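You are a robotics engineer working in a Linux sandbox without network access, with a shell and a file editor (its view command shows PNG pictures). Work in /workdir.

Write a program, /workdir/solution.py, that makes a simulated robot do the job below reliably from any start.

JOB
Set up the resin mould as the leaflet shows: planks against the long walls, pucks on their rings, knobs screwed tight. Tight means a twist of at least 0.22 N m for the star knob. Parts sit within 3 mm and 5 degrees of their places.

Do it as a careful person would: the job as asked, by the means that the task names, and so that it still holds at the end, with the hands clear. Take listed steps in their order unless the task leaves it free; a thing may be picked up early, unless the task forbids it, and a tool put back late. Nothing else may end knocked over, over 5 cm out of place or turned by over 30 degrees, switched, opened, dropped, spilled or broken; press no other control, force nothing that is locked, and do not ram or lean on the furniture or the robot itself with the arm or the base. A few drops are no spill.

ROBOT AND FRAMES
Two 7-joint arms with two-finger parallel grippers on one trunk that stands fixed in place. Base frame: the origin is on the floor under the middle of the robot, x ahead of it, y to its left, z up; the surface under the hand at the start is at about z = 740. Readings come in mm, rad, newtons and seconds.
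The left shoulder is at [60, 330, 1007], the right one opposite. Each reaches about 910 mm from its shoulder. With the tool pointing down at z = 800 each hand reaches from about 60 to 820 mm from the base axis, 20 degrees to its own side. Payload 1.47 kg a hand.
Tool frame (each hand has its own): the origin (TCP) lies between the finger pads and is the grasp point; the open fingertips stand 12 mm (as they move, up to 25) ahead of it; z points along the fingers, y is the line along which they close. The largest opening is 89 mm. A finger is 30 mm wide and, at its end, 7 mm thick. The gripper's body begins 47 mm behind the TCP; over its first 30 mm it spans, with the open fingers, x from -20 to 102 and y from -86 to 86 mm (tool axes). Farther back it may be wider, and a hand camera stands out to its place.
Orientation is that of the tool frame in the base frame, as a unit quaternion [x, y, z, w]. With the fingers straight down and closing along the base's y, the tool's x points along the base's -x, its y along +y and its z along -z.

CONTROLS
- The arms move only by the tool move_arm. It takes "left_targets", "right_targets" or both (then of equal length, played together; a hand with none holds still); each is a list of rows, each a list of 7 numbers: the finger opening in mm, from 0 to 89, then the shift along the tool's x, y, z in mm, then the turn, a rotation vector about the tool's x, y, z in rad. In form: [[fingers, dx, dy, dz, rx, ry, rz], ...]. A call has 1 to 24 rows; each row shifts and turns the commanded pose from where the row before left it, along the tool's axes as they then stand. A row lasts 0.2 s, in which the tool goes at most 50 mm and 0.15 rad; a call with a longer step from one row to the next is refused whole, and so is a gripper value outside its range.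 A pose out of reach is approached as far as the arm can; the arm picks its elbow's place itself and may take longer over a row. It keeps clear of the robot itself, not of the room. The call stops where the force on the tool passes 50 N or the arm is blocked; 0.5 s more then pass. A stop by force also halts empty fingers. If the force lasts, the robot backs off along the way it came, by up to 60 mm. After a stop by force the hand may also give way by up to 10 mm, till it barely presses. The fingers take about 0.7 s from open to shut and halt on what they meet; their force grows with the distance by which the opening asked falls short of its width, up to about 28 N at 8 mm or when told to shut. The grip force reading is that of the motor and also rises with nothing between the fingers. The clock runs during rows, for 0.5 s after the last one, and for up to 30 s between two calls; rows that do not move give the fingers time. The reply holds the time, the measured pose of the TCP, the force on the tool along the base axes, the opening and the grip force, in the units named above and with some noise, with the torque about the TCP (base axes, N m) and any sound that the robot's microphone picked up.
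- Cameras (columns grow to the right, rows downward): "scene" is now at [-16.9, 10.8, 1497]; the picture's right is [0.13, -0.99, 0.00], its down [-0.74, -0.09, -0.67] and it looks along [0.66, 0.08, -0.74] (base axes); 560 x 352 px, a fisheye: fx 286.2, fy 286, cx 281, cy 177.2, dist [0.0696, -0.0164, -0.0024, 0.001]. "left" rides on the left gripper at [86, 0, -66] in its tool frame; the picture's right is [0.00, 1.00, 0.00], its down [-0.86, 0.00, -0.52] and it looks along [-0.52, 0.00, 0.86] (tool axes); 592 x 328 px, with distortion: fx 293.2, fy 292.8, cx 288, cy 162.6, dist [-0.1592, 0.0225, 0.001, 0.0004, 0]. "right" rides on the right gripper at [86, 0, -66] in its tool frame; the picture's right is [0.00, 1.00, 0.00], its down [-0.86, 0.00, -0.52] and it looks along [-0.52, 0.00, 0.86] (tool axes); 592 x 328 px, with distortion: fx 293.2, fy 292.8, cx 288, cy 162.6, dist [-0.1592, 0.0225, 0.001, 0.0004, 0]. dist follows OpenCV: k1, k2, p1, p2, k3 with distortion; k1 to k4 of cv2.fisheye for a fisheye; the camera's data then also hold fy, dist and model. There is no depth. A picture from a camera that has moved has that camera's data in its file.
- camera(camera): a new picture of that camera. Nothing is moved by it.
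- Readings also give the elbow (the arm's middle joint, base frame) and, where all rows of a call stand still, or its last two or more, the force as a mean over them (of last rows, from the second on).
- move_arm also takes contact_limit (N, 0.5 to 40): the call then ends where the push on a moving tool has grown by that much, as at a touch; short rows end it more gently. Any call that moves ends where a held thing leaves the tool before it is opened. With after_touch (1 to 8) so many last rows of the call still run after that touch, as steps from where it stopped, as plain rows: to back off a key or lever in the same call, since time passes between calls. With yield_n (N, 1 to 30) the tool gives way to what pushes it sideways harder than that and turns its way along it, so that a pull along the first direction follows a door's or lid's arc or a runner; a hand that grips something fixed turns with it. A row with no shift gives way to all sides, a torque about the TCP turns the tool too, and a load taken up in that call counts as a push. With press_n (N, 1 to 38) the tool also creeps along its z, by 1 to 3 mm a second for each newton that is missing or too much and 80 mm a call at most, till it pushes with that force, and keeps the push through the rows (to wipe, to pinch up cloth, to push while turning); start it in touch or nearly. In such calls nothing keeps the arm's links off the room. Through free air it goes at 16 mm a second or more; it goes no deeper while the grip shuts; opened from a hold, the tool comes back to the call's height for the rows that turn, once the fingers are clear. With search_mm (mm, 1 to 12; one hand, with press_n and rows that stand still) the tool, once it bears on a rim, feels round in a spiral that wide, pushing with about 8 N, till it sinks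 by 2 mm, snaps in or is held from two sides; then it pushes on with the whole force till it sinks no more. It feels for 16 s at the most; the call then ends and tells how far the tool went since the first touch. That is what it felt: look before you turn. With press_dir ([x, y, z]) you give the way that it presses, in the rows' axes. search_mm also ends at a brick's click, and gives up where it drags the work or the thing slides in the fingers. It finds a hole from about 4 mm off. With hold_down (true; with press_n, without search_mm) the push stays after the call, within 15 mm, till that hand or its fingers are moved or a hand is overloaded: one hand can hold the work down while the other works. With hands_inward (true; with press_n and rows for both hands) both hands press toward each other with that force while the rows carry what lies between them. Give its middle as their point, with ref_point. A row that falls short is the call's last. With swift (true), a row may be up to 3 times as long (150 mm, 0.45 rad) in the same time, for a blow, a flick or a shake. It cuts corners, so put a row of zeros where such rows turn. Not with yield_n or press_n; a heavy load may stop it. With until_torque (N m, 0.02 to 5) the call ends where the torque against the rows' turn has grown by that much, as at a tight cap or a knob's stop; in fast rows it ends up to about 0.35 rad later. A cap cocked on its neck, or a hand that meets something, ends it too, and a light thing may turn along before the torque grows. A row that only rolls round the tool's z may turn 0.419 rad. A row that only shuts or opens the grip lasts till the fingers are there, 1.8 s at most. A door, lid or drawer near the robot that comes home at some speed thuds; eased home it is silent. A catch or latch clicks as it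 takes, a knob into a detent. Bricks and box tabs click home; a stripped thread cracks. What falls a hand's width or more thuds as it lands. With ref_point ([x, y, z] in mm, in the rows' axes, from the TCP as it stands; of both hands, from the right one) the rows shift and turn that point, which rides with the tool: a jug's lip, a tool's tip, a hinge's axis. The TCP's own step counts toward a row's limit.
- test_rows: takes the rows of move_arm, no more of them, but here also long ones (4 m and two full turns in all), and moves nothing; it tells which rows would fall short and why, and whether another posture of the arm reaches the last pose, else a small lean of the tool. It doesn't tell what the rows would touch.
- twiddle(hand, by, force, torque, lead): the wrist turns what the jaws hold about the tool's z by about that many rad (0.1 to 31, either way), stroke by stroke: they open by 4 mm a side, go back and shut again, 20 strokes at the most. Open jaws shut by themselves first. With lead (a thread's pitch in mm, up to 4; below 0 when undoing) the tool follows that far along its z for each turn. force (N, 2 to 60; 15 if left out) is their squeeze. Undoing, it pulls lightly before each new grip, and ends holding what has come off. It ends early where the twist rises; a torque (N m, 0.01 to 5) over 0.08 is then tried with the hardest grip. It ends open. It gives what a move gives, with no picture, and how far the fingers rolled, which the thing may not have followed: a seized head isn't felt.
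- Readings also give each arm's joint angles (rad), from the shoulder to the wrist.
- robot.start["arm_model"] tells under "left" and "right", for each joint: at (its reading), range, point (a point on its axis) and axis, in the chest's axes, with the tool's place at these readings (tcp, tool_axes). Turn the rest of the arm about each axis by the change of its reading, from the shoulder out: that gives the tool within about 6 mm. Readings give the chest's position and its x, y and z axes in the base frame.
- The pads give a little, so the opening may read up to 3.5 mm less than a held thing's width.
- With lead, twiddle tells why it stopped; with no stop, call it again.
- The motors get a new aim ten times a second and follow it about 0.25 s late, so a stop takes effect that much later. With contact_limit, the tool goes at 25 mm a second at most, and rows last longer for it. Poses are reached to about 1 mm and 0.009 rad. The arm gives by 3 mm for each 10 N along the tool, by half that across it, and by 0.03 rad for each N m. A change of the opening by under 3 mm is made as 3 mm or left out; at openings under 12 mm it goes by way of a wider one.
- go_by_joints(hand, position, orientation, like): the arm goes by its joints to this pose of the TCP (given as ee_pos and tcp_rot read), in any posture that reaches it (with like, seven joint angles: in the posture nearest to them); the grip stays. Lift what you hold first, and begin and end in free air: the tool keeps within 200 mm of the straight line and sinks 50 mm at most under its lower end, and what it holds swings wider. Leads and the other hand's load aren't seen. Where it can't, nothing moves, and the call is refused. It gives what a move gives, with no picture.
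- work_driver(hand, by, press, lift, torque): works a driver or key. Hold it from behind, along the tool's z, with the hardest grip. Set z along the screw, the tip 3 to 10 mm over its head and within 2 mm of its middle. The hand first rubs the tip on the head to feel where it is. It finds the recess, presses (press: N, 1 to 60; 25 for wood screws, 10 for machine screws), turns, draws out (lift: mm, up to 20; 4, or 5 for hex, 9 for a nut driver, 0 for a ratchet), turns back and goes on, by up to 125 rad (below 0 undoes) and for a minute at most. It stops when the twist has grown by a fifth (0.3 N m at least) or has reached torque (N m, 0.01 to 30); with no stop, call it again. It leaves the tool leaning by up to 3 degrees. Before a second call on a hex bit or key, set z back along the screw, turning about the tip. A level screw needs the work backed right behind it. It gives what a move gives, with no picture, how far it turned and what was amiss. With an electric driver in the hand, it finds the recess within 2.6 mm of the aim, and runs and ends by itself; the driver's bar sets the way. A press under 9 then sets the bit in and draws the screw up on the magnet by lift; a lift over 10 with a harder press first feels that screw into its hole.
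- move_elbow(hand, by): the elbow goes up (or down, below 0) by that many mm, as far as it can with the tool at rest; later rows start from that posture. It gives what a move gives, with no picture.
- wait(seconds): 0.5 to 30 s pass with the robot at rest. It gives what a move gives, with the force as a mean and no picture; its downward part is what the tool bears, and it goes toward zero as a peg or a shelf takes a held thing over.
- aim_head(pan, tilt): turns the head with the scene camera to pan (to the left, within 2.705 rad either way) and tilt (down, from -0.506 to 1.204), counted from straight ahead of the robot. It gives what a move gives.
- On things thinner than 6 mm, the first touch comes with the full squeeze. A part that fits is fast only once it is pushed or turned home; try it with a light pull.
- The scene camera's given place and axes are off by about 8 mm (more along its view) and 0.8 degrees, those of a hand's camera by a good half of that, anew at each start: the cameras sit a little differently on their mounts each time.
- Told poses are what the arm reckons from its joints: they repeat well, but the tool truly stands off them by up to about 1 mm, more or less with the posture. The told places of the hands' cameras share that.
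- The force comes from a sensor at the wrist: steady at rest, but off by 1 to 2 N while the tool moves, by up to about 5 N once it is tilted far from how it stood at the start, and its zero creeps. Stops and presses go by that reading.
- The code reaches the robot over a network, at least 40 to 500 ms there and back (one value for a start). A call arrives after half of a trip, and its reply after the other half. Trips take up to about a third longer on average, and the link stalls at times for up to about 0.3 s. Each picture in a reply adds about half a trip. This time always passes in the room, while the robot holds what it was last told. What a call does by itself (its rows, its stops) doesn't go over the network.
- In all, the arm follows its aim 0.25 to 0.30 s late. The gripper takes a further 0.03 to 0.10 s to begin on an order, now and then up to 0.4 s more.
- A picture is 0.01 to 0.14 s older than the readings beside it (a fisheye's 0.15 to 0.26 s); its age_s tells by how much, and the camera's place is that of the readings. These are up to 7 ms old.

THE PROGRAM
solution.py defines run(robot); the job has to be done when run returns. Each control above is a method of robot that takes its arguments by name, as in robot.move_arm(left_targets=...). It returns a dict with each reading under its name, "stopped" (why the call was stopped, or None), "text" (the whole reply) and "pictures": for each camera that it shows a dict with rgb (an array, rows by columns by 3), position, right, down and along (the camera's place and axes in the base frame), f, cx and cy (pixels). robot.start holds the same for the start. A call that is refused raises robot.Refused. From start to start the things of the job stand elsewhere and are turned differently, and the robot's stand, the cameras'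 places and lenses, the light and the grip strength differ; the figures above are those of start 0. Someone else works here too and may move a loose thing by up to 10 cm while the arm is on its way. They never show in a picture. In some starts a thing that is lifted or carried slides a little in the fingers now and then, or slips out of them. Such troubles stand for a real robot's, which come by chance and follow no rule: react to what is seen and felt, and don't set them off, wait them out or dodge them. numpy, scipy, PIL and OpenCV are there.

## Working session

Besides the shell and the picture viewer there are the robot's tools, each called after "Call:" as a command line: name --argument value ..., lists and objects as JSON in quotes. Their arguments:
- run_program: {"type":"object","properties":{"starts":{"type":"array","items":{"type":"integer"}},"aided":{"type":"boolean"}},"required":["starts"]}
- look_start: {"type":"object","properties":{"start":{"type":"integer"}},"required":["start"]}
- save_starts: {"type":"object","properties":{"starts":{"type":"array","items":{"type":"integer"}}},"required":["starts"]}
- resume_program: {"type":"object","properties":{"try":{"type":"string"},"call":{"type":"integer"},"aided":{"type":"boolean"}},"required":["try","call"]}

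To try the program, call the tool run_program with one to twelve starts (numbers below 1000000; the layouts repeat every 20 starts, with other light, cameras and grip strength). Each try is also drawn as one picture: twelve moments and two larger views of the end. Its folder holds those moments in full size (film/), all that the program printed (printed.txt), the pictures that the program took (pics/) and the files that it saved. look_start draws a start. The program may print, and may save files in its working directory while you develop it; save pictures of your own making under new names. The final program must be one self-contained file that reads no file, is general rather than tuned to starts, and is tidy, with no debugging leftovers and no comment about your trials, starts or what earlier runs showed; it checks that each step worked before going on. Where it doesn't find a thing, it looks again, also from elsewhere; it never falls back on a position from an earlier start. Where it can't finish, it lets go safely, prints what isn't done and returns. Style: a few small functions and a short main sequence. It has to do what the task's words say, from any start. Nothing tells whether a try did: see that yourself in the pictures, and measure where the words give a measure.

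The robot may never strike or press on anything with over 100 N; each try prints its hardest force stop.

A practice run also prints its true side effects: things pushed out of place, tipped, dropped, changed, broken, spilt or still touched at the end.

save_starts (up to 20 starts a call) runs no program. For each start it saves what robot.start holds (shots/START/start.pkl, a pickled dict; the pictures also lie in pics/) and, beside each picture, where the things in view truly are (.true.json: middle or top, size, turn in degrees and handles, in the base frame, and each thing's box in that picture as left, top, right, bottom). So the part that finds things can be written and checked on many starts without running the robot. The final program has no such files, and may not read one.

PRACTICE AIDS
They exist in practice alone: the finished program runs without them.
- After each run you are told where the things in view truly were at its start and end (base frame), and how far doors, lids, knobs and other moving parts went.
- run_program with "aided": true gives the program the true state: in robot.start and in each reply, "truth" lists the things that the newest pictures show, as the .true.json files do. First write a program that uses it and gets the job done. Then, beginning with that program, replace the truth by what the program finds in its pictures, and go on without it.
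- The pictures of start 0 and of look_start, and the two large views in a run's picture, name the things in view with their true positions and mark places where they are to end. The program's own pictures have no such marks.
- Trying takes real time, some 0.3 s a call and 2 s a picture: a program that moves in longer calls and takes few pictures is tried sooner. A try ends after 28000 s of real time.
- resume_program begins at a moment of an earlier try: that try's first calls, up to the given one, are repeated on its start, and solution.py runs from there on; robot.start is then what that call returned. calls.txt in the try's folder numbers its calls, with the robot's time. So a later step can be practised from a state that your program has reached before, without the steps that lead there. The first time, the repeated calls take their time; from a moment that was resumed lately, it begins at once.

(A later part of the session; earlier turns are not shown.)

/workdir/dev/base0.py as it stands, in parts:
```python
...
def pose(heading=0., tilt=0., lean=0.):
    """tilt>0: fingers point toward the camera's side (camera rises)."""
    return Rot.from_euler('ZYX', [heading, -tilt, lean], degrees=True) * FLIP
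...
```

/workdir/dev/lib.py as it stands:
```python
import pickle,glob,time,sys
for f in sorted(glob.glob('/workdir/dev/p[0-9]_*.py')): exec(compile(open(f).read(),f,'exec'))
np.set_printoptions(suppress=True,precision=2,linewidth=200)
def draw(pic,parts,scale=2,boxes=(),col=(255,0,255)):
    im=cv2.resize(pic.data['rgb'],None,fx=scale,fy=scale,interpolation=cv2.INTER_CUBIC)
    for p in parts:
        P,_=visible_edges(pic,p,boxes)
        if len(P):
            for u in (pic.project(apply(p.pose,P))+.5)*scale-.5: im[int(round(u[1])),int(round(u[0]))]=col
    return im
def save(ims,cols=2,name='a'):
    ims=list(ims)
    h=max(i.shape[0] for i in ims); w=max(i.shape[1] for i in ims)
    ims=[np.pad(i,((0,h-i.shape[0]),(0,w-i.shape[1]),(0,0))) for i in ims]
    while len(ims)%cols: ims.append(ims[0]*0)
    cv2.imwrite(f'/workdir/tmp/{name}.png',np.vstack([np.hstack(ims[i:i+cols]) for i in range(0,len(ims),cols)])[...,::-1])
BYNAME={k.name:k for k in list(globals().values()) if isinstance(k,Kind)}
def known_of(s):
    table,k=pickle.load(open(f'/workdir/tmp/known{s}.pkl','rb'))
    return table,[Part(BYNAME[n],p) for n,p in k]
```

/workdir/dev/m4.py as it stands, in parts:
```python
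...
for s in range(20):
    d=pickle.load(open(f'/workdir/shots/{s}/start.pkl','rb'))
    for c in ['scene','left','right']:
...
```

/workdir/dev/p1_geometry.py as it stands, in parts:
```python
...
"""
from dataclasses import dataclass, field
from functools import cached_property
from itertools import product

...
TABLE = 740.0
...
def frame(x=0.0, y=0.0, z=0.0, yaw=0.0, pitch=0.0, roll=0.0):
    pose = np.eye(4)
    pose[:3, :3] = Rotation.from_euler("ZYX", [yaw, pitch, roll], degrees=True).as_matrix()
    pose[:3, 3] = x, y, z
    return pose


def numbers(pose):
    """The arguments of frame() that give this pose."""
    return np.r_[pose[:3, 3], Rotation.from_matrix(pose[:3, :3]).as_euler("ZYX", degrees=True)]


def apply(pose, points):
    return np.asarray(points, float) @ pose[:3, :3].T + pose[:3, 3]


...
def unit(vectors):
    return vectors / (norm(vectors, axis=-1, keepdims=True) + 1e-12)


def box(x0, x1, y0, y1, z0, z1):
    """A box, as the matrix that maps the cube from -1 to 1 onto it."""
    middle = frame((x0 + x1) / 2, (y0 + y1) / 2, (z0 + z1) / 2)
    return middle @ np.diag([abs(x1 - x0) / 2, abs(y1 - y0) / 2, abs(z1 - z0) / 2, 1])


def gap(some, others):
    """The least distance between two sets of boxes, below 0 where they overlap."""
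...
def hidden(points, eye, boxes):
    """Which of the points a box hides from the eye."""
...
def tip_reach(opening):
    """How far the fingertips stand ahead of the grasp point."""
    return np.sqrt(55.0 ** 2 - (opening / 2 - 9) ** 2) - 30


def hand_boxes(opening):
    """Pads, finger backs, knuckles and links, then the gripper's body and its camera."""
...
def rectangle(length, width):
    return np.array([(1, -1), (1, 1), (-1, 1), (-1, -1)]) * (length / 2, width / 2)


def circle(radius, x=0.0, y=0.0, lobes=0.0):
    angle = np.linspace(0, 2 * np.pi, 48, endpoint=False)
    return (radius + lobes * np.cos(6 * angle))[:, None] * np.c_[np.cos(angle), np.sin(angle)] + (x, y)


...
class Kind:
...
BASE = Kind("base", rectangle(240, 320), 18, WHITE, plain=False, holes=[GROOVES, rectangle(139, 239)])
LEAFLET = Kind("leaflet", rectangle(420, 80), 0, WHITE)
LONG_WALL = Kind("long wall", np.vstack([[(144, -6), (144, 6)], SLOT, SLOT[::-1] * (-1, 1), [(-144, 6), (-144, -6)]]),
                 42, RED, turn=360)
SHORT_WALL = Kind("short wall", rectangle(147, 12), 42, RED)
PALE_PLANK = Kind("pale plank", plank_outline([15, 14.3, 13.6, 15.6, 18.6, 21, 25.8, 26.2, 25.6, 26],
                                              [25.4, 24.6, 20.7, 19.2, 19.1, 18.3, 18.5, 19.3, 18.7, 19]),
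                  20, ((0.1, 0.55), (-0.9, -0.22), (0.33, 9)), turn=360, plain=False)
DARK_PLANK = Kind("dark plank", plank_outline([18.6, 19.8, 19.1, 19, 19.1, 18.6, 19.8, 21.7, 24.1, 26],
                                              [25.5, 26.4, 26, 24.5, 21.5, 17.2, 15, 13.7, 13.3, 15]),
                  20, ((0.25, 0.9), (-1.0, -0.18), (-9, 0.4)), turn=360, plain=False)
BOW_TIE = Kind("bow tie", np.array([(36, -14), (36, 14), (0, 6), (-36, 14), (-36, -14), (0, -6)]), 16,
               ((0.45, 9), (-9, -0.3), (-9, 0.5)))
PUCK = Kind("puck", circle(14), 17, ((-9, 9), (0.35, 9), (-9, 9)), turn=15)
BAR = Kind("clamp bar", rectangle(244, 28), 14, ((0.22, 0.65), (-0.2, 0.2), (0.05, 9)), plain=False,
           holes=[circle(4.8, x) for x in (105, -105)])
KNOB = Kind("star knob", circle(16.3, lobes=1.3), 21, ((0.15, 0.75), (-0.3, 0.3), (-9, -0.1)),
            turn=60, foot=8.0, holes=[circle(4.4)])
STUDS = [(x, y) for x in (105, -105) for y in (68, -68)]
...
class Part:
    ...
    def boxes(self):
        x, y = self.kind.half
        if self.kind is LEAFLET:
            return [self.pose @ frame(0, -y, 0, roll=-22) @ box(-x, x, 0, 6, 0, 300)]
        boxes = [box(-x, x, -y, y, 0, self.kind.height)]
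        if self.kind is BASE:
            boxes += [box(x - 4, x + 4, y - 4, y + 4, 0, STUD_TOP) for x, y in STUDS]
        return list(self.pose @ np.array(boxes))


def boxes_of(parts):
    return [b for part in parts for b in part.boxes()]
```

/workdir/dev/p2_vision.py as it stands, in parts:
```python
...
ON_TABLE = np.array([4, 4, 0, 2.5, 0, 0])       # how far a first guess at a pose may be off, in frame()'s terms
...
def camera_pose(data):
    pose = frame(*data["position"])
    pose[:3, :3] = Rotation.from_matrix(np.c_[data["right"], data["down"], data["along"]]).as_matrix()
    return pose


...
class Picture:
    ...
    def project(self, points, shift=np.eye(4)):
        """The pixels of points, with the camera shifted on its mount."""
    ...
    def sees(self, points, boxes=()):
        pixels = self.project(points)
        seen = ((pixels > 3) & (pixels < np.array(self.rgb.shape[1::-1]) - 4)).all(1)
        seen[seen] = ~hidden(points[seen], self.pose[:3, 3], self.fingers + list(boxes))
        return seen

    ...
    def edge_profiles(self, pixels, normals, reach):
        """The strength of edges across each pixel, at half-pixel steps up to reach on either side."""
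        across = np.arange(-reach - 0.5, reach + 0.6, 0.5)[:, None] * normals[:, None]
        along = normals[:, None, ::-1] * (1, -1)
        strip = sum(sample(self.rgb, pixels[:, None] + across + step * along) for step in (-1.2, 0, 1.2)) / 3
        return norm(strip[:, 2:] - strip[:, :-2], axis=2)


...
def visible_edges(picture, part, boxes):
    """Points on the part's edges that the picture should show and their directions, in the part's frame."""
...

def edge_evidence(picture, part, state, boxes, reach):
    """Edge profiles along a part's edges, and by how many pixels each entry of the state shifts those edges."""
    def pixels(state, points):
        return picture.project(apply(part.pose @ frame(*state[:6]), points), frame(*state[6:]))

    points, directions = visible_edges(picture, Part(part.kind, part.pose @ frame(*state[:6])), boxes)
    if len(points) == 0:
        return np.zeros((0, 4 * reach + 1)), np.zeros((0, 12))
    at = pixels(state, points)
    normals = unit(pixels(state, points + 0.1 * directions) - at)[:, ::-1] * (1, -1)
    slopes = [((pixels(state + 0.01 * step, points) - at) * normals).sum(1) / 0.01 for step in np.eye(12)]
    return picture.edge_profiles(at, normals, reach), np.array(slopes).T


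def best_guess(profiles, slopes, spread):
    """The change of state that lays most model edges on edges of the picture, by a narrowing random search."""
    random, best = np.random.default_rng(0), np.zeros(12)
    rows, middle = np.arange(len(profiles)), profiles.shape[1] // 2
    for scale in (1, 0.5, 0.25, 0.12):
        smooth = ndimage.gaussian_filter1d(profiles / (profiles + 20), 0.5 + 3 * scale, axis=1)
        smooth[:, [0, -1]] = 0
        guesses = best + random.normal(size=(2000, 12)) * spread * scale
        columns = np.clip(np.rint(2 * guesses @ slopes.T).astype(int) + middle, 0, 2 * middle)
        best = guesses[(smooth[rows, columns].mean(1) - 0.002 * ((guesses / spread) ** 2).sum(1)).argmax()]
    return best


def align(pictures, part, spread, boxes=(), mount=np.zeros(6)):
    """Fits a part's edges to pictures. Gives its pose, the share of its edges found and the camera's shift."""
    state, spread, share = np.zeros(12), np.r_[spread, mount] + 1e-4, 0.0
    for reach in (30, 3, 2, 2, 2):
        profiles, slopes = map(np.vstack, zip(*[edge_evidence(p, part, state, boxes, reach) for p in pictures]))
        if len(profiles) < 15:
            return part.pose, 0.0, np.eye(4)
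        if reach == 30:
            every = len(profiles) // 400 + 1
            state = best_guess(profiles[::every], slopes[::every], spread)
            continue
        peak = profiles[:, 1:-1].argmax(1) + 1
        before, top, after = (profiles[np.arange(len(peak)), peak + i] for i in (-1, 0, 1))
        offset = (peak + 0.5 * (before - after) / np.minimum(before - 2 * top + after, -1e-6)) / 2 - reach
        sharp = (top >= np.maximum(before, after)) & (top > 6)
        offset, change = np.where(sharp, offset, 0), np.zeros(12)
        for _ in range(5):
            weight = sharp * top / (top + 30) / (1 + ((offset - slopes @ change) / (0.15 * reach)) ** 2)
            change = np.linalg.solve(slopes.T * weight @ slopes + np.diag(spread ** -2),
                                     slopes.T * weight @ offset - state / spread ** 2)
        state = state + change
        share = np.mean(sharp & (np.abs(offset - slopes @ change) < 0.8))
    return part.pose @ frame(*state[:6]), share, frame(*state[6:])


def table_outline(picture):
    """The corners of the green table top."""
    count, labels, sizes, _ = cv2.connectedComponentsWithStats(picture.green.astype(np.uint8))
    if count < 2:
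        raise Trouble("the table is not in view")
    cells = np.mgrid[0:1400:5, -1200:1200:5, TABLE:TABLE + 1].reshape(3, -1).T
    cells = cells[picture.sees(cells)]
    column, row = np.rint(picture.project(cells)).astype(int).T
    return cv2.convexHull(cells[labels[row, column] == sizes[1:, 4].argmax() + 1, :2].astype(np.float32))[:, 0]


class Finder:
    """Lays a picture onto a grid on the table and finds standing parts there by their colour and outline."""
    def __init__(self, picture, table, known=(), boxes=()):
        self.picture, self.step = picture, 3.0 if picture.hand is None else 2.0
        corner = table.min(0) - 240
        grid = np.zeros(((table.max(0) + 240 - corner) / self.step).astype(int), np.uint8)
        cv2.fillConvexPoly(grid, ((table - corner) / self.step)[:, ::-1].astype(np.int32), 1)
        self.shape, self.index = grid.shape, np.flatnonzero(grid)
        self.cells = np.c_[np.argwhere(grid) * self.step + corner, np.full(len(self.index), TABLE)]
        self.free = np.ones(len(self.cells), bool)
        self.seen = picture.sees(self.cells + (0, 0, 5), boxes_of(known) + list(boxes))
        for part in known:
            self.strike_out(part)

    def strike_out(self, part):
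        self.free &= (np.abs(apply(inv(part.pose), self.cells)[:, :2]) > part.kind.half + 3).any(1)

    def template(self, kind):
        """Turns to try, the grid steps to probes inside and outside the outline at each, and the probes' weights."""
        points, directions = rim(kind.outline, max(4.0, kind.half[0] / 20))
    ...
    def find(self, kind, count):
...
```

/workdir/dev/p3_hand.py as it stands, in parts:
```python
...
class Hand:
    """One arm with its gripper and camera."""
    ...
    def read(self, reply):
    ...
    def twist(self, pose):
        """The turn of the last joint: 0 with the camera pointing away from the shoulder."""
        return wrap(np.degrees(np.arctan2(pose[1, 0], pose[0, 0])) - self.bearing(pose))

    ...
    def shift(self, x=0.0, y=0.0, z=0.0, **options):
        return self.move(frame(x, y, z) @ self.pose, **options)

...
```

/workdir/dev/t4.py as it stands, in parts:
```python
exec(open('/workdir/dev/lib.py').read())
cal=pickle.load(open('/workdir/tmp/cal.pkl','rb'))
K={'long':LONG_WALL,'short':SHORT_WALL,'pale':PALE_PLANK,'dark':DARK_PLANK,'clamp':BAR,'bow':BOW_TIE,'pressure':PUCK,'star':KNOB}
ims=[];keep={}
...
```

```bash
cd /workdir; python3 - <<'EOF'
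s=open('/workdir/dev/p1_geometry.py').read()
s=s.replace("circle(16.3, lobes=1.3)","circle(15.9, lobes=1.4)").replace("holes=[circle(4.4)]","holes=[circle(5.15)[::8]]").replace('Kind("puck", circle(14)','Kind("puck", circle(13.6)')
s=s.replace("rectangle(420, 80)","rectangle(420, 30)")
s=s.replace('''            return [self.pose @ frame(0, -y, 0, roll=-22) @ box(-x, x, 0, 6, 0, 300)]''',
'''            facing = frame(yaw=0 if self.pose[:2, 1] @ self.pose[:2, 3] > 0 else 180)
            return [self.pose @ facing @ frame(0, -y, 0, roll=-22) @ box(-x, x, 0, 6, 0, 300)]''')
open('/workdir/dev/p1_geometry.py','w').write(s)

s=open('/workdir/dev/p2_vision.py').read()
s=s.replace("""        self.seen = picture.sees(self.cells + (0, 0, 5), boxes_of(known) + list(boxes))
""","""        self.seen = picture.sees(self.cells + (0, 0, 15), boxes)
""")
s=s.replace("""> part.kind.half + 3).any(1)
""","""> part.kind.half + 3).any(1)
        if part.kind in (BASE, LEAFLET):
            self.free &= ~hidden(self.cells, self.picture.pose[:3, 3], part.boxes())
""")
a=s.index("def edge_evidence"); b=s.index("def table_outline")
s=s[:a]+'''def edge_evidence(picture, part, state, boxes, reach):
    """For points on a part's edges: the edge profile across each, by how many pixels each entry of the state
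    shifts it, and whether it runs along the part."""
    def pixels(state, points):
        return picture.project(apply(part.pose @ frame(*state[:6]), points), frame(*state[6:]))

    points, directions = visible_edges(picture, Part(part.kind, part.pose @ frame(*state[:6])), boxes)
    at = pixels(state, points)
    normals = unit(pixels(state, points + 0.1 * directions) - at)[:, ::-1] * (1, -1)
    slopes = [((pixels(state + 0.01 * step, points) - at) * normals).sum(1) / 0.01 for step in np.eye(12)]
    profiles = picture.edge_profiles(at, normals, reach) if len(at) else np.zeros((0, 4 * reach + 1))
    return profiles, np.array(slopes).T, np.abs(directions[:, 0]) > 0.7


def best_guess(profiles, slopes, weights, spread):
    """The state that lays most model edges on edges of the picture, by a narrowing random search."""
    random, best = np.random.default_rng(0), np.zeros(12)
    rows, middle = random.choice(len(profiles), 300, p=weights), profiles.shape[1] // 2
    for scale in (1.3, 0.7, 0.35, 0.18, 0.08):
        smooth = ndimage.gaussian_filter1d(profiles / (profiles + 20), 0.5 + 3 * scale, axis=1)
        smooth[:, [0, -1]] = 0
        guesses = best + random.normal(size=(2500, 12)) * spread * scale
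        columns = np.clip(np.rint(2 * guesses @ slopes[rows].T).astype(int) + middle, 0, 2 * middle)
        best = guesses[(smooth[rows, columns].mean(1) - 0.002 * ((guesses / spread) ** 2).sum(1)).argmax()]
    return best


def align(pictures, part, spread, boxes=(), mount=np.zeros(6)):
    """Fits a part's edges to pictures. Gives its pose, the share of its edges found and the camera's shift."""
    state, spread, share = np.zeros(12), np.r_[spread, mount] + 1e-4, 0.0
    for reach in (40, 3, 2, 2, 2):
        evidence = [edge_evidence(picture, part, state, boxes, reach) for picture in pictures]
        profiles, slopes, lengthwise = map(np.concatenate, zip(*evidence))
        if len(profiles) < 15:
            return part.pose, 0.0, np.eye(4)
        votes = 1 / (np.where(lengthwise, lengthwise.sum(), (~lengthwise).sum()) + 20)
        if reach == 40:
            state = best_guess(profiles, slopes, votes / votes.sum(), spread)
            continue
        peak = profiles[:, 1:-1].argmax(1) + 1
        before, top, after = (profiles[np.arange(len(peak)), peak + i] for i in (-1, 0, 1))
        offset = (peak + 0.5 * (before - after) / np.minimum(before - 2 * top + after, -1e-6)) / 2 - reach
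        sharp = (top >= np.maximum(before, after)) & (top > 6)
        offset, change = np.where(sharp, offset, 0), np.zeros(12)
        for _ in range(5):
            weight = sharp * top / (top + 30) / (1 + ((offset - slopes @ change) / (0.15 * reach)) ** 2)
            change = np.linalg.solve(slopes.T * weight @ slopes + np.diag(spread ** -2),
                                     slopes.T * weight @ offset - state / spread ** 2)
        state = state + change
        share = np.average(sharp & (np.abs(offset - slopes @ change) < 1.0), weights=votes)
    return part.pose @ frame(*state[:6]), share, frame(*state[6:])


'''+s[b:]
open('/workdir/dev/p2_vision.py','w').write(s)
EOF
cat > dev/t8.py <<'EOF'
# layouts: truth parts + base/leaflet from the start's scene picture
exec(open('/workdir/dev/lib.py').read())
import json
K={'long':LONG_WALL,'short':SHORT_WALL,'pale':PALE_PLANK,'dark':DARK_PLANK,'clamp':BAR,'bow':BOW_TIE,'pressure':PUCK,'star':KNOB}
lay={}
for s in range(20):
    st=pickle.load(open(f'/workdir/shots/{s}/start.pkl','rb')); d=st['pictures']['scene']
    T=[]
    for f in glob.glob(f'/workdir/shots/{s}/pics/*.true.json'):
        j=json.load(open(f)); j=j['things'] if isinstance(j,dict) else j
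        for t in j:
            if t['name'].split()[0] in K and not any(t['centre']==u['centre'] for u in T): T.append(t)
    parts=[Part(K[t['name'].split()[0]],frame(*t['centre'][:2],740,t['yaw']+(90 if t['name'].startswith('bow') else 0))) for t in T]
    pic=Picture(d,camera_pose(d)); P=np.array([p.pose[:2,3] for p in parts]); lo,hi=P.min(0)-40,P.max(0)+40
    table=np.array([lo,(hi[0]+250,lo[1]),(hi[0]+250,hi[1]),(lo[0],hi[1])])
    F=Finder(pic,table); pk=F.find(PUCK,4)
    Q=np.array([p.pose[:2,3] for p in parts if p.kind is PUCK])
    dd=[(Q-p.pose[:2,3])[norm(Q-p.pose[:2,3],axis=1).argmin()] for p in pk]; off=np.median(dd,0) if dd else np.zeros(2)
    lw=min([p.pose[1,3] for p in parts if p.kind is LONG_WALL]); xs=np.mean(Q[:,0])
    best=max((align([pic],Part(BASE,frame(xs+190+dx-off[0],lw-205+dy-off[1],740,-6)),ON_TABLE*(3,3,0,.5,0,0)) for dx in(-30,0,30) for dy in(-20,10,40)),key=lambda r:r[1])
    b=frame(*off)@best[0]
    lay[s]=(b,[(p.kind.name,p.pose) for p in parts]); print(s,numbers(b)[[0,1,3]].round(),round(best[1],2),len(parts),end=' | ')
pickle.dump(lay,open('/workdir/tmp/lay.pkl','wb'))
EOF
python3 dev/t8.py; echo; python3 dev/t4.py | awk '{print}' | grep -v "short" | cut -c1-90 | head -14
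```

```text
0 [493.   7.  -6.] 0.67 16 | 1 [642. -41.  -6.] 0.67 16 | 2 [694.  57.  -7.] 0.62 16 | 3 [643.  11.  -6.] 0.52 16 | 4 [590. -42.  -6.] 0.65 16 | 5 [542. -92.  -6.] 0.53 16 | 6 [ 494. -140.   -5.] 0.43 16 | 7 [ 492. -141.   -6.] 0.59 16 | 8 [588. -46.  -7.] 0.7 16 | 9 [640.   8.  -6.] 0.72 16 | 10 [541. -45.  -6.] 0.65 16 | 11 [646. -40.  -6.] 0.5 16 | 12 [ 492. -141.   -6.] 0.63 16 | 13 [590. -42.  -6.] 0.68 16 | 14 [542.   6.  -6.] 0.6 16 | 15 [690.   6.  -6.] 0.62 16 | 16 [642. -92.  -6.] 0.61 16 | 17 [600. -93.  -6.] 0.58 16 | 18 [488.   6.  -6.] 0.63 16 | 19 [ 592. -145.   -6.] 0.63 16 | 
2 long 0.81 [3. 0.] [1.11 0.7 ] -6.2 -6.0 [0.91 0.79] llpdbppssss 1.8
2 pale 0.78 [-3.  0.] [-0.71  0.32] -6.7 -6.0 [0.96 0.43] llpdcbppps 1.8
2 dark 0.66 [1. 0.] [ 0.03 -0.38] -10.1 -10.0 [0.94 0.34] llpdcbp 1.6
2 pressure 1.00 [1. 1.] [0.42 0.43] -1.0 -112.0 [0.99] lcbpppps 1.0
2 bow 0.96 [0. 0.] [0.04 0.2 ] -0.0 -90.0 [0.96] cbs 0.9
2 clamp 0.83 [-2. -1.] [ 0.26 -0.59] -179.3 1.0 [1.] lsccbppss 1.3
2 star 0.80 [-4. -1.] [ 0.14 -0.6 ] 53.7 -95.0 [0.87] ccbppssss 1.1
3 long 0.84 [1. 2.] [0.2  0.62] -6.7 -6.0 [0.89 0.74] llpdbpppsss 1.8
3 pale 0.72 [-2. -1.] [-0.92 -1.94] 0.6 1.0 [0.91 0.38] llpdccbss 1.8
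3 dark 0.89 [0. 1.] [-0.33  0.26] -177.4 -177.0 [0.94 0.37] llpdcbpps 1.7
3 pressure 1.00 [1. 1.] [-0.65  0.87] 0.0 -92.0 [1.] llccbppppss 1.4
3 bow 0.95 [0. 0.] [0.66 0.52] 102.5 12.0 [0.99] lssccb 1.4
3 clamp 1.00 [ 3. -2.] [-0.01  0.82] 0.2 0.0 [1.] lssccbppppsss 1.4
3 star 0.79 [-3.  1.] [0.11 1.76] 27.9 117.0 [0.92] ssbppppss 1.5
```

```bash
cd /workdir; cat > dev/p4_plan.py <<'EOF'


# ---------------------------------------------------------------- choosing a grasp

# For each kind: its width between the fingers, how high above its underside they may end, and how far from its
# middle they may hold it. The offsets put an end, a slot or a hole under the hand's camera.
HOLDS = {LONG_WALL: (12, (14, 24), (45, 92)), SHORT_WALL: (12, (12, 22), (8, 25)),
         PALE_PLANK: (52, (3,), (0,)), DARK_PLANK: (52, (3,), (0,)), BOW_TIE: (19, (2.5,), (0,)),
         PUCK: (27, (2.5,), (0,)), BAR: (28, (2,), (32,)), KNOB: (32, (6,), (0,))}
TILTS = 0, 10, 20, 30, 40
CARRY = 97.0                # the height over the table at which a carried part clears the studs


@dataclass
class Plan:
    cost: float
    hand: Hand
    grasp: np.ndarray       # the hand's pose in the part's frame
    opening: float
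    start: np.ndarray       # the part's pose before and after, in the turn that suits the grasp
    goal: np.ndarray


def grasps(kind):
    """Poses of the hand on a part, each with a cost; a tilted hand reaches farther."""
    width, floors, offsets = HOLDS[kind]
    for flip, floor, offset, tilt in product((0, 180) if kind.turn == 360 else (0,), floors, offsets, TILTS):
        middle, angle = (floor + kind.height) / 2, np.radians(tilt)
        to_tip = (middle - floor - 15 * np.sin(angle)) / np.cos(angle)
        grasp = frame(yaw=flip) @ frame(offset, 0, middle, pitch=-tilt) @ frame(z=tip_reach(width) - to_tip)
        yield tilt / 10 + 0.5 * floors.index(floor) + 2 * offsets.index(offset), grasp


def raised(pose, height):
    return frame(z=height) @ pose


def best_turn(hand, kind, pose, grasp, opening, obstacles):
    """Of the poses that are alike for this kind, the one in which the hand is most at ease, with its cost."""
    options = [(np.inf, pose)]
    for turn in np.arange(0, 360, kind.turn):
        turned = pose @ frame(yaw=turn)
        at = turned @ grasp
        slack = min(hand.slack(at), hand.slack(raised(at, TABLE + CARRY - pose[2, 3])))
        if slack > 4:
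            room = gap(at @ hand_boxes(opening), obstacles)
            cost = max(0, 35 - slack) / 4 + max(0, 6 - room) ** 2 / 3 + (abs(hand.twist(at)) / 110) ** 2
            options.append((cost if room > -3 else np.inf, turned))
    return min(options, key=lambda option: option[0])


def plan(hands, part, goal, obstacles):
    """The cheapest way to take a part to a goal in one grasp, or None."""
    kind, plans = part.kind, []
    width = HOLDS[kind][0]
    for hand, (cost, grasp) in product(hands, grasps(kind)):
        put, end = best_turn(hand, kind, goal, grasp, width + 7, obstacles)
        for margin, penalty in ((12, 0), (7, 1.5)) if put < np.inf else ():
            take, start = best_turn(hand, kind, part.pose, grasp, width + margin, obstacles)
            across = max(0, -hand.sign * part.pose[1, 3]) / 100
            plans.append(Plan(cost + put + take + penalty + across, hand, grasp, width + margin, start, end))
    return min((p for p in plans if p.cost < np.inf), key=lambda p: p.cost, default=None)
EOF
cat >> dev/lib.py <<'EOF'
class FakeRobot:
    def __init__(s,n=0): s.start=pickle.load(open(f'/workdir/shots/{n}/start.pkl','rb'))
EOF
cat > dev/t9.py <<'EOF'
exec(open('/workdir/dev/lib.py').read())
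lay=pickle.load(open('/workdir/tmp/lay.pkl','rb'))
R=FakeRobot(); H=[Hand(R,s) for s in('left','right')]
ST=[(LONG_WALL,frame(76,0,12,90)),(LONG_WALL,frame(-76,0,12,-90))]+[(SHORT_WALL,frame(0,y,12)) for y in(126,-126)]+[(DARK_PLANK,frame(26,0,18,90)),(PALE_PLANK,frame(-26,0,18,-90)),(BOW_TIE,frame(0,0,28))]
ST+=[(PUCK,frame(x,y,38)) for x in(50,-50) for y in(68,-68)]+[(BAR,frame(0,y,55)) for y in(68,-68)]+[(KNOB,frame(x,y,69)) for x,y in STUDS]
t=time.time()
for s in range(20):
    b,parts=lay[s]; loose=[Part(BYNAME[n],p) for n,p in parts]
    loose.append(Part(KNOB,b@frame(-200,-260)))
    fixed=[Part(BASE,b),Part(LEAFLET,b@frame(170,0,0,90))]; out=[]
    for k,pl in ST:
        c=[(plan(H,p,b@pl,boxes_of(o for o in loose+fixed if o is not p)),p) for p in loose if p.kind is k]
        if not c: out.append('?'); continue
        ok=[x for x in c if x[0]]
        if ok:
            P,p=min(ok,key=lambda x:x[0].cost); g=numbers(P.grasp)
            out.append('%s%d/%d%s'%(P.hand.side[0],round(-g[4]/10),P.cost,'*' if k is LONG_WALL and abs(g[0])>70 else ''))
        else: p=c[0][1]; out.append('--')
        loose.remove(p); fixed.append(Part(k,b@pl@frame(0,-18 if 'plank' in k.name else 0)))
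    print(s,numbers(b)[:2].round(),' '.join(out))
print(time.time()-t)
EOF
python3 dev/t9.py
```

```text
0 [493.   7.] l0/2 l0/1 r0/0 r0/1 l0/10 l0/9 r0/4 r0/4 r0/4 l0/4 r0/5 r0/1 r0/2 l0/0 l0/1 l0/2 l0/1
1 [642. -41.] r4/7 l1/1 r2/2 r0/0 l2/12 l0/10 r0/3 l1/4 r0/3 l0/3 r0/3 r1/1 r0/1 r3/3 r1/2 r4/7 r1/2
2 [694.  57.] -- l1/1 -- r1/1 -- l1/11 -- l1/4 l2/5 l0/3 l0/3 -- r0/3 l4/5 r3/4 l0/1 r0/0
3 [643.  11.] -- l1/1 -- r0/0 l1/9 l1/11 r0/4 l1/4 r1/4 l0/3 l0/4 r0/8 r1/1 l2/3 r2/3 r0/4 r0/1
4 [590. -42.] l0/5* l1/1 r0/2 r0/0 l0/9 l0/10 r0/6 l0/3 r0/3 l0/3 r0/4 r0/1 r0/1 l1/2 r1/2 r0/11 r1/2
5 [542. -92.] r1/2 l0/1 r0/0 r0/0 l0/9 l0/10 r0/7 r0/3 r0/4 l0/3 l0/4 r0/1 r0/1 r1/2 r1/2 l0/2 r2/3
6 [ 494. -140.] r1/2 l0/1 r0/0 r0/0 l0/9 l0/10 r0/4 l0/3 r0/3 l0/4 l0/5 r0/1 r0/5 l1/3 l2/5 r3/19 r3/5
7 [ 492. -141.] r1/2 l0/1 r0/0 r0/0 l0/8 l0/9 r0/9 l0/3 r0/3 l0/4 l0/4 r0/4 r0/2 l1/3 r4/5 r4/5 r3/5
8 [588. -46.] r3/5 l1/1 r1/1 r0/0 l0/8 l0/10 r0/5 l0/3 r0/3 r0/4 r0/4 r0/1 r0/4 l1/2 r0/1 r1/2 r1/2
9 [640.   8.] -- l1/1 -- -- l0/12 l0/10 r0/6 l1/4 r0/4 l0/3 l0/3 r0/6 r0/1 l2/3 r2/2 r4/5 r0/1
10 [541. -45.] l0/2 l0/1 r0/0 r0/1 l0/9 l0/9 r0/4 r0/3 r0/4 l0/3 r0/4 r0/1 r0/3 l0/1 r1/2 r4/5 l0/2
11 [646. -40.] r4/7 l1/1 r2/2 r0/0 l1/14 l0/10 r0/3 l1/4 r0/3 l0/3 r0/4 r1/2 r1/1 r3/3 r1/2 r1/3 r0/2
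12 [ 492. -141.] r1/2 l1/1 r0/0 r0/1 l1/11 l0/11 r0/4 l0/3 r0/4 r0/4 l0/4 r0/1 r0/1 l1/3 r3/5 l3/7 r3/5
13 [590. -42.] l0/5* l2/4 r1/1 r0/0 l0/8 l0/10 r0/7 l0/3 r0/3 l0/3 r0/4 r0/1 r0/1 r2/2 r0/1 r1/2 r1/2
14 [542.   6.] l0/2 l0/1 r0/1 r0/1 l0/9 l0/10 r0/4 r0/3 r0/3 r0/5 l1/5 r0/1 r0/1 l0/0 r0/1 l0/1 l0/2
15 [690.   6.] -- l1/1 r4/6 r0/0 l2/19 l1/12 r1/6 l2/5 r1/6 l0/3 r0/4 r2/13 r1/3 l3/5 r3/3 r0/1 r0/0
16 [642. -92.] r3/4 l1/1 r1/1 r0/0 l2/22 l0/15 r0/4 r1/4 r0/3 l0/3 r0/3 r1/1 r0/4 r2/2 r1/2 r0/1 r1/2
17 [600. -93.] r2/3 l1/1 r0/0 r0/0 l2/18 l0/9 r0/5 r0/3 r0/3 l0/4 r0/4 r0/1 r0/1 r1/2 r1/2 r1/4 r1/2
18 [488.   6.] l0/2 l0/1 r0/0 r0/0 l0/9 l0/12 r0/7 r0/4 r0/4 r0/4 r0/5 r0/1 r0/4 l0/0 l0/1 l0/2 l0/2
19 [ 592. -145.] r1/2 l1/1 r0/0 r0/0 -- l1/13 r0/5 r0/3 r0/3 l0/4 r0/5 r0/1 r0/2 r1/2 r0/1 r4/6 r1/2
78.05412316322327
```

```bash
cd /workdir; cat >> dev/p4_plan.py <<'EOF'


def resting_places(kind, base, table, obstacles):
    """Free places for a part on the base's floor and on the table, the handiest first."""
    on_base = [base.pose @ frame(x, 0, 18, yaw) for x in (-25, 25) for yaw in (90, -90)]
    on_table = [base.pose @ frame(x, y, 0, yaw) for x in range(-260, 100, 60) for y in range(-480, 481, 60)
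                for yaw in range(0, 360, 45) if yaw < max(kind.turn, 45)]
    on_table.sort(key=lambda pose: norm(pose[:2, 3] - (350, base.pose[1, 3])))
    for pose in (on_base if kind in (LONG_WALL, SHORT_WALL) else []) + on_table:
        corners = apply(pose, np.c_[rectangle(*2 * kind.half), np.zeros(4)])[:, :2]
        if min(cv2.pointPolygonTest(table, tuple(corner), True) for corner in corners) > 30:
            if gap(Part(kind, raised(pose, 13 * (pose[2, 3] > TABLE + 1))).boxes(), obstacles) > 12:
                yield pose


def plan_with_rest(hands, part, goals, obstacles, places):
    """The first leg of the cheapest way to a goal that sets the part down once and grasps it anew."""
    options = []
    for place in islice(places, 80):
        first = plan(hands, part, [place], obstacles)
        second = first and plan(hands, Part(part.kind, place), goals, obstacles)
        if second:
            options.append(replace(first, cost=first.cost + second.cost, final=False))
        if len(options) == 6:
            break
    return min(options, key=lambda p: p.cost, default=None)
EOF
python3 - <<'EOF'
s=open('/workdir/dev/p4_plan.py').read()
s=s.replace("    goal: np.ndarray\n","    goal: np.ndarray\n    final: bool = True\n")
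s=s.replace('''def plan(hands, part, goal, obstacles):
    """The cheapest way to take a part to a goal in one grasp, or None."""''','''def plan(hands, part, goals, obstacles):
    """The cheapest way to take a part to one of the goals in one grasp, or None. Earlier goals are better."""''')
s=s.replace("for hand, (cost, grasp) in product(hands, grasps(kind)):","for hand, (cost, grasp), (rank, goal) in product(hands, grasps(kind), enumerate(goals)):")
s=s.replace("""            plans.append(Plan(cost + put + take + penalty + across, hand, grasp, width + margin, start, end))""",
"""            total = cost + put + take + penalty + across + 3 * rank
            plans.append(Plan(total, hand, grasp, width + margin, start, end))""")
open('/workdir/dev/p4_plan.py','w').write(s)
s=open('/workdir/dev/p1_geometry.py').read()
s=s.replace("import dataclass, field","import dataclass, field, replace").replace("import product","import islice, product")
open('/workdir/dev/p1_geometry.py','w').write(s)
EOF
cat > dev/t9.py <<'EOF'
exec(open('/workdir/dev/lib.py').read())
lay=pickle.load(open('/workdir/tmp/lay.pkl','rb'))
R=FakeRobot(); H=[Hand(R,s) for s in('left','right')]
ST=[(LONG_WALL,frame(76,0,12,90)),(LONG_WALL,frame(-76,0,12,-90))]+[(SHORT_WALL,frame(0,y,12)) for y in(126,-126)]+[(DARK_PLANK,frame(26,0,18,90)),(PALE_PLANK,frame(-26,0,18,-90)),(BOW_TIE,frame(0,0,28))]
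ST+=[(PUCK,frame(x,y,38)) for x in(50,-50) for y in(68,-68)]+[(BAR,frame(0,y,55)) for y in(68,-68)]+[(KNOB,frame(x,y,69)) for x,y in STUDS]
t=time.time()
for s in (2,3,9,15,19,1,16):
    b,parts=lay[s]; loose=[Part(BYNAME[n],p) for n,p in parts]
    table=apply(b,[(-290,-700,0),(450,-700,0),(450,650,0),(-290,650,0)])[:,:2].astype(np.float32)
    fixed=[Part(BASE,b),Part(LEAFLET,b@frame(170,0,0,90))]; out=[]
    for k,pl in ST[:13]:
        goals=[b@pl]+([b@pl@frame(z=3.8,roll=-l)@frame(z=-3) for l in(4,8)] if k is LONG_WALL else [])
        c=[(plan(H,p,goals,boxes_of(o for o in loose+fixed if o is not p)),p) for p in loose if p.kind is k]
        ok=[x for x in c if x[0]]
        def say(P): g=numbers(P.grasp); return '%s%d/%d%s%s'%(P.hand.side[0],round(-g[4]/10),P.cost,'*' if k is LONG_WALL and abs(g[0])>70 else '','L%d'%abs(numbers(P.goal)[5]) if abs(numbers(P.goal)[5])>1 else '')
        if ok: P,p=min(ok,key=lambda x:x[0].cost); out.append(say(P))
        else:
            p=c[0][1]; ob=boxes_of(o for o in loose+fixed if o is not p); t1=time.time()
            P=plan_with_rest(H,p,goals,ob,resting_places(k,fixed[0],table,ob))
            out.append('[%s %s %s %.0fs]'%(say(P),numbers(inv(b)@P.goal)[:4].round(),say(plan(H,Part(k,P.goal),goals,ob)),time.time()-t1) if P else '--')
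        loose.remove(p); fixed.append(Part(k,b@pl@frame(0,-18 if 'plank' in k.name else 0)))
    print(s,numbers(b)[:2].round(),' '.join(out))
print(time.time()-t)
EOF
python3 dev/t9.py
```

```text
2 [694.  57.] [l1/18 [-200.  360.    0.   90.] l0/17*L8 1s] l1/1 [r0/4 [-200. -120.    0.  135.] l1/3 1s] r1/1 [l2/19 [-200.  360.    0.   90.] l3/15 0s] l1/11 [r0/9 [-200. -300.    0.   -0.] l1/8 0s] l1/4 l2/5 l0/3 l0/3 [r1/4 [-200.  120.    0.   90.] l1/1 0s] r0/3
3 [643.  11.] l0/9L8 l1/1 [r0/5 [-25.   0.  18.  90.] l0/0 1s] r0/0 l1/9 l1/11 r0/4 l1/4 r1/4 l0/3 l0/4 r0/8 r1/1
9 [640.   8.] l0/9L7 l1/1 [r0/0 [-25.  -0.  18.  90.] l0/0 1s] -- l0/12 l0/10 r0/6 l1/4 r0/4 l0/3 l0/3 r0/6 r0/1
15 [690.   6.] [l0/20 [-25.  -0.  18.  90.] r4/16L8 1s] l1/1 r4/6 r0/0 l2/19 l1/12 r1/6 l2/5 r1/6 l0/3 r0/4 r2/13 r1/3
19 [ 592. -145.] r1/2 l1/1 r0/0 r0/0 [l0/10 [-20. 240.   0.   0.] r1/10 0s] l1/13 r0/5 r0/3 r0/3 l0/4 r0/5 r0/1 r0/2
1 [642. -41.] r4/7 l1/1 r2/2 r0/0 l2/12 l0/10 r0/3 l1/4 r0/3 l0/3 r0/3 r1/1 r0/1
16 [642. -92.] r3/4 l1/1 r1/1 r0/0 l2/22 l0/15 r0/4 r1/4 r0/3 l0/3 r0/3 r1/1 r0/4
26.608163833618164
```

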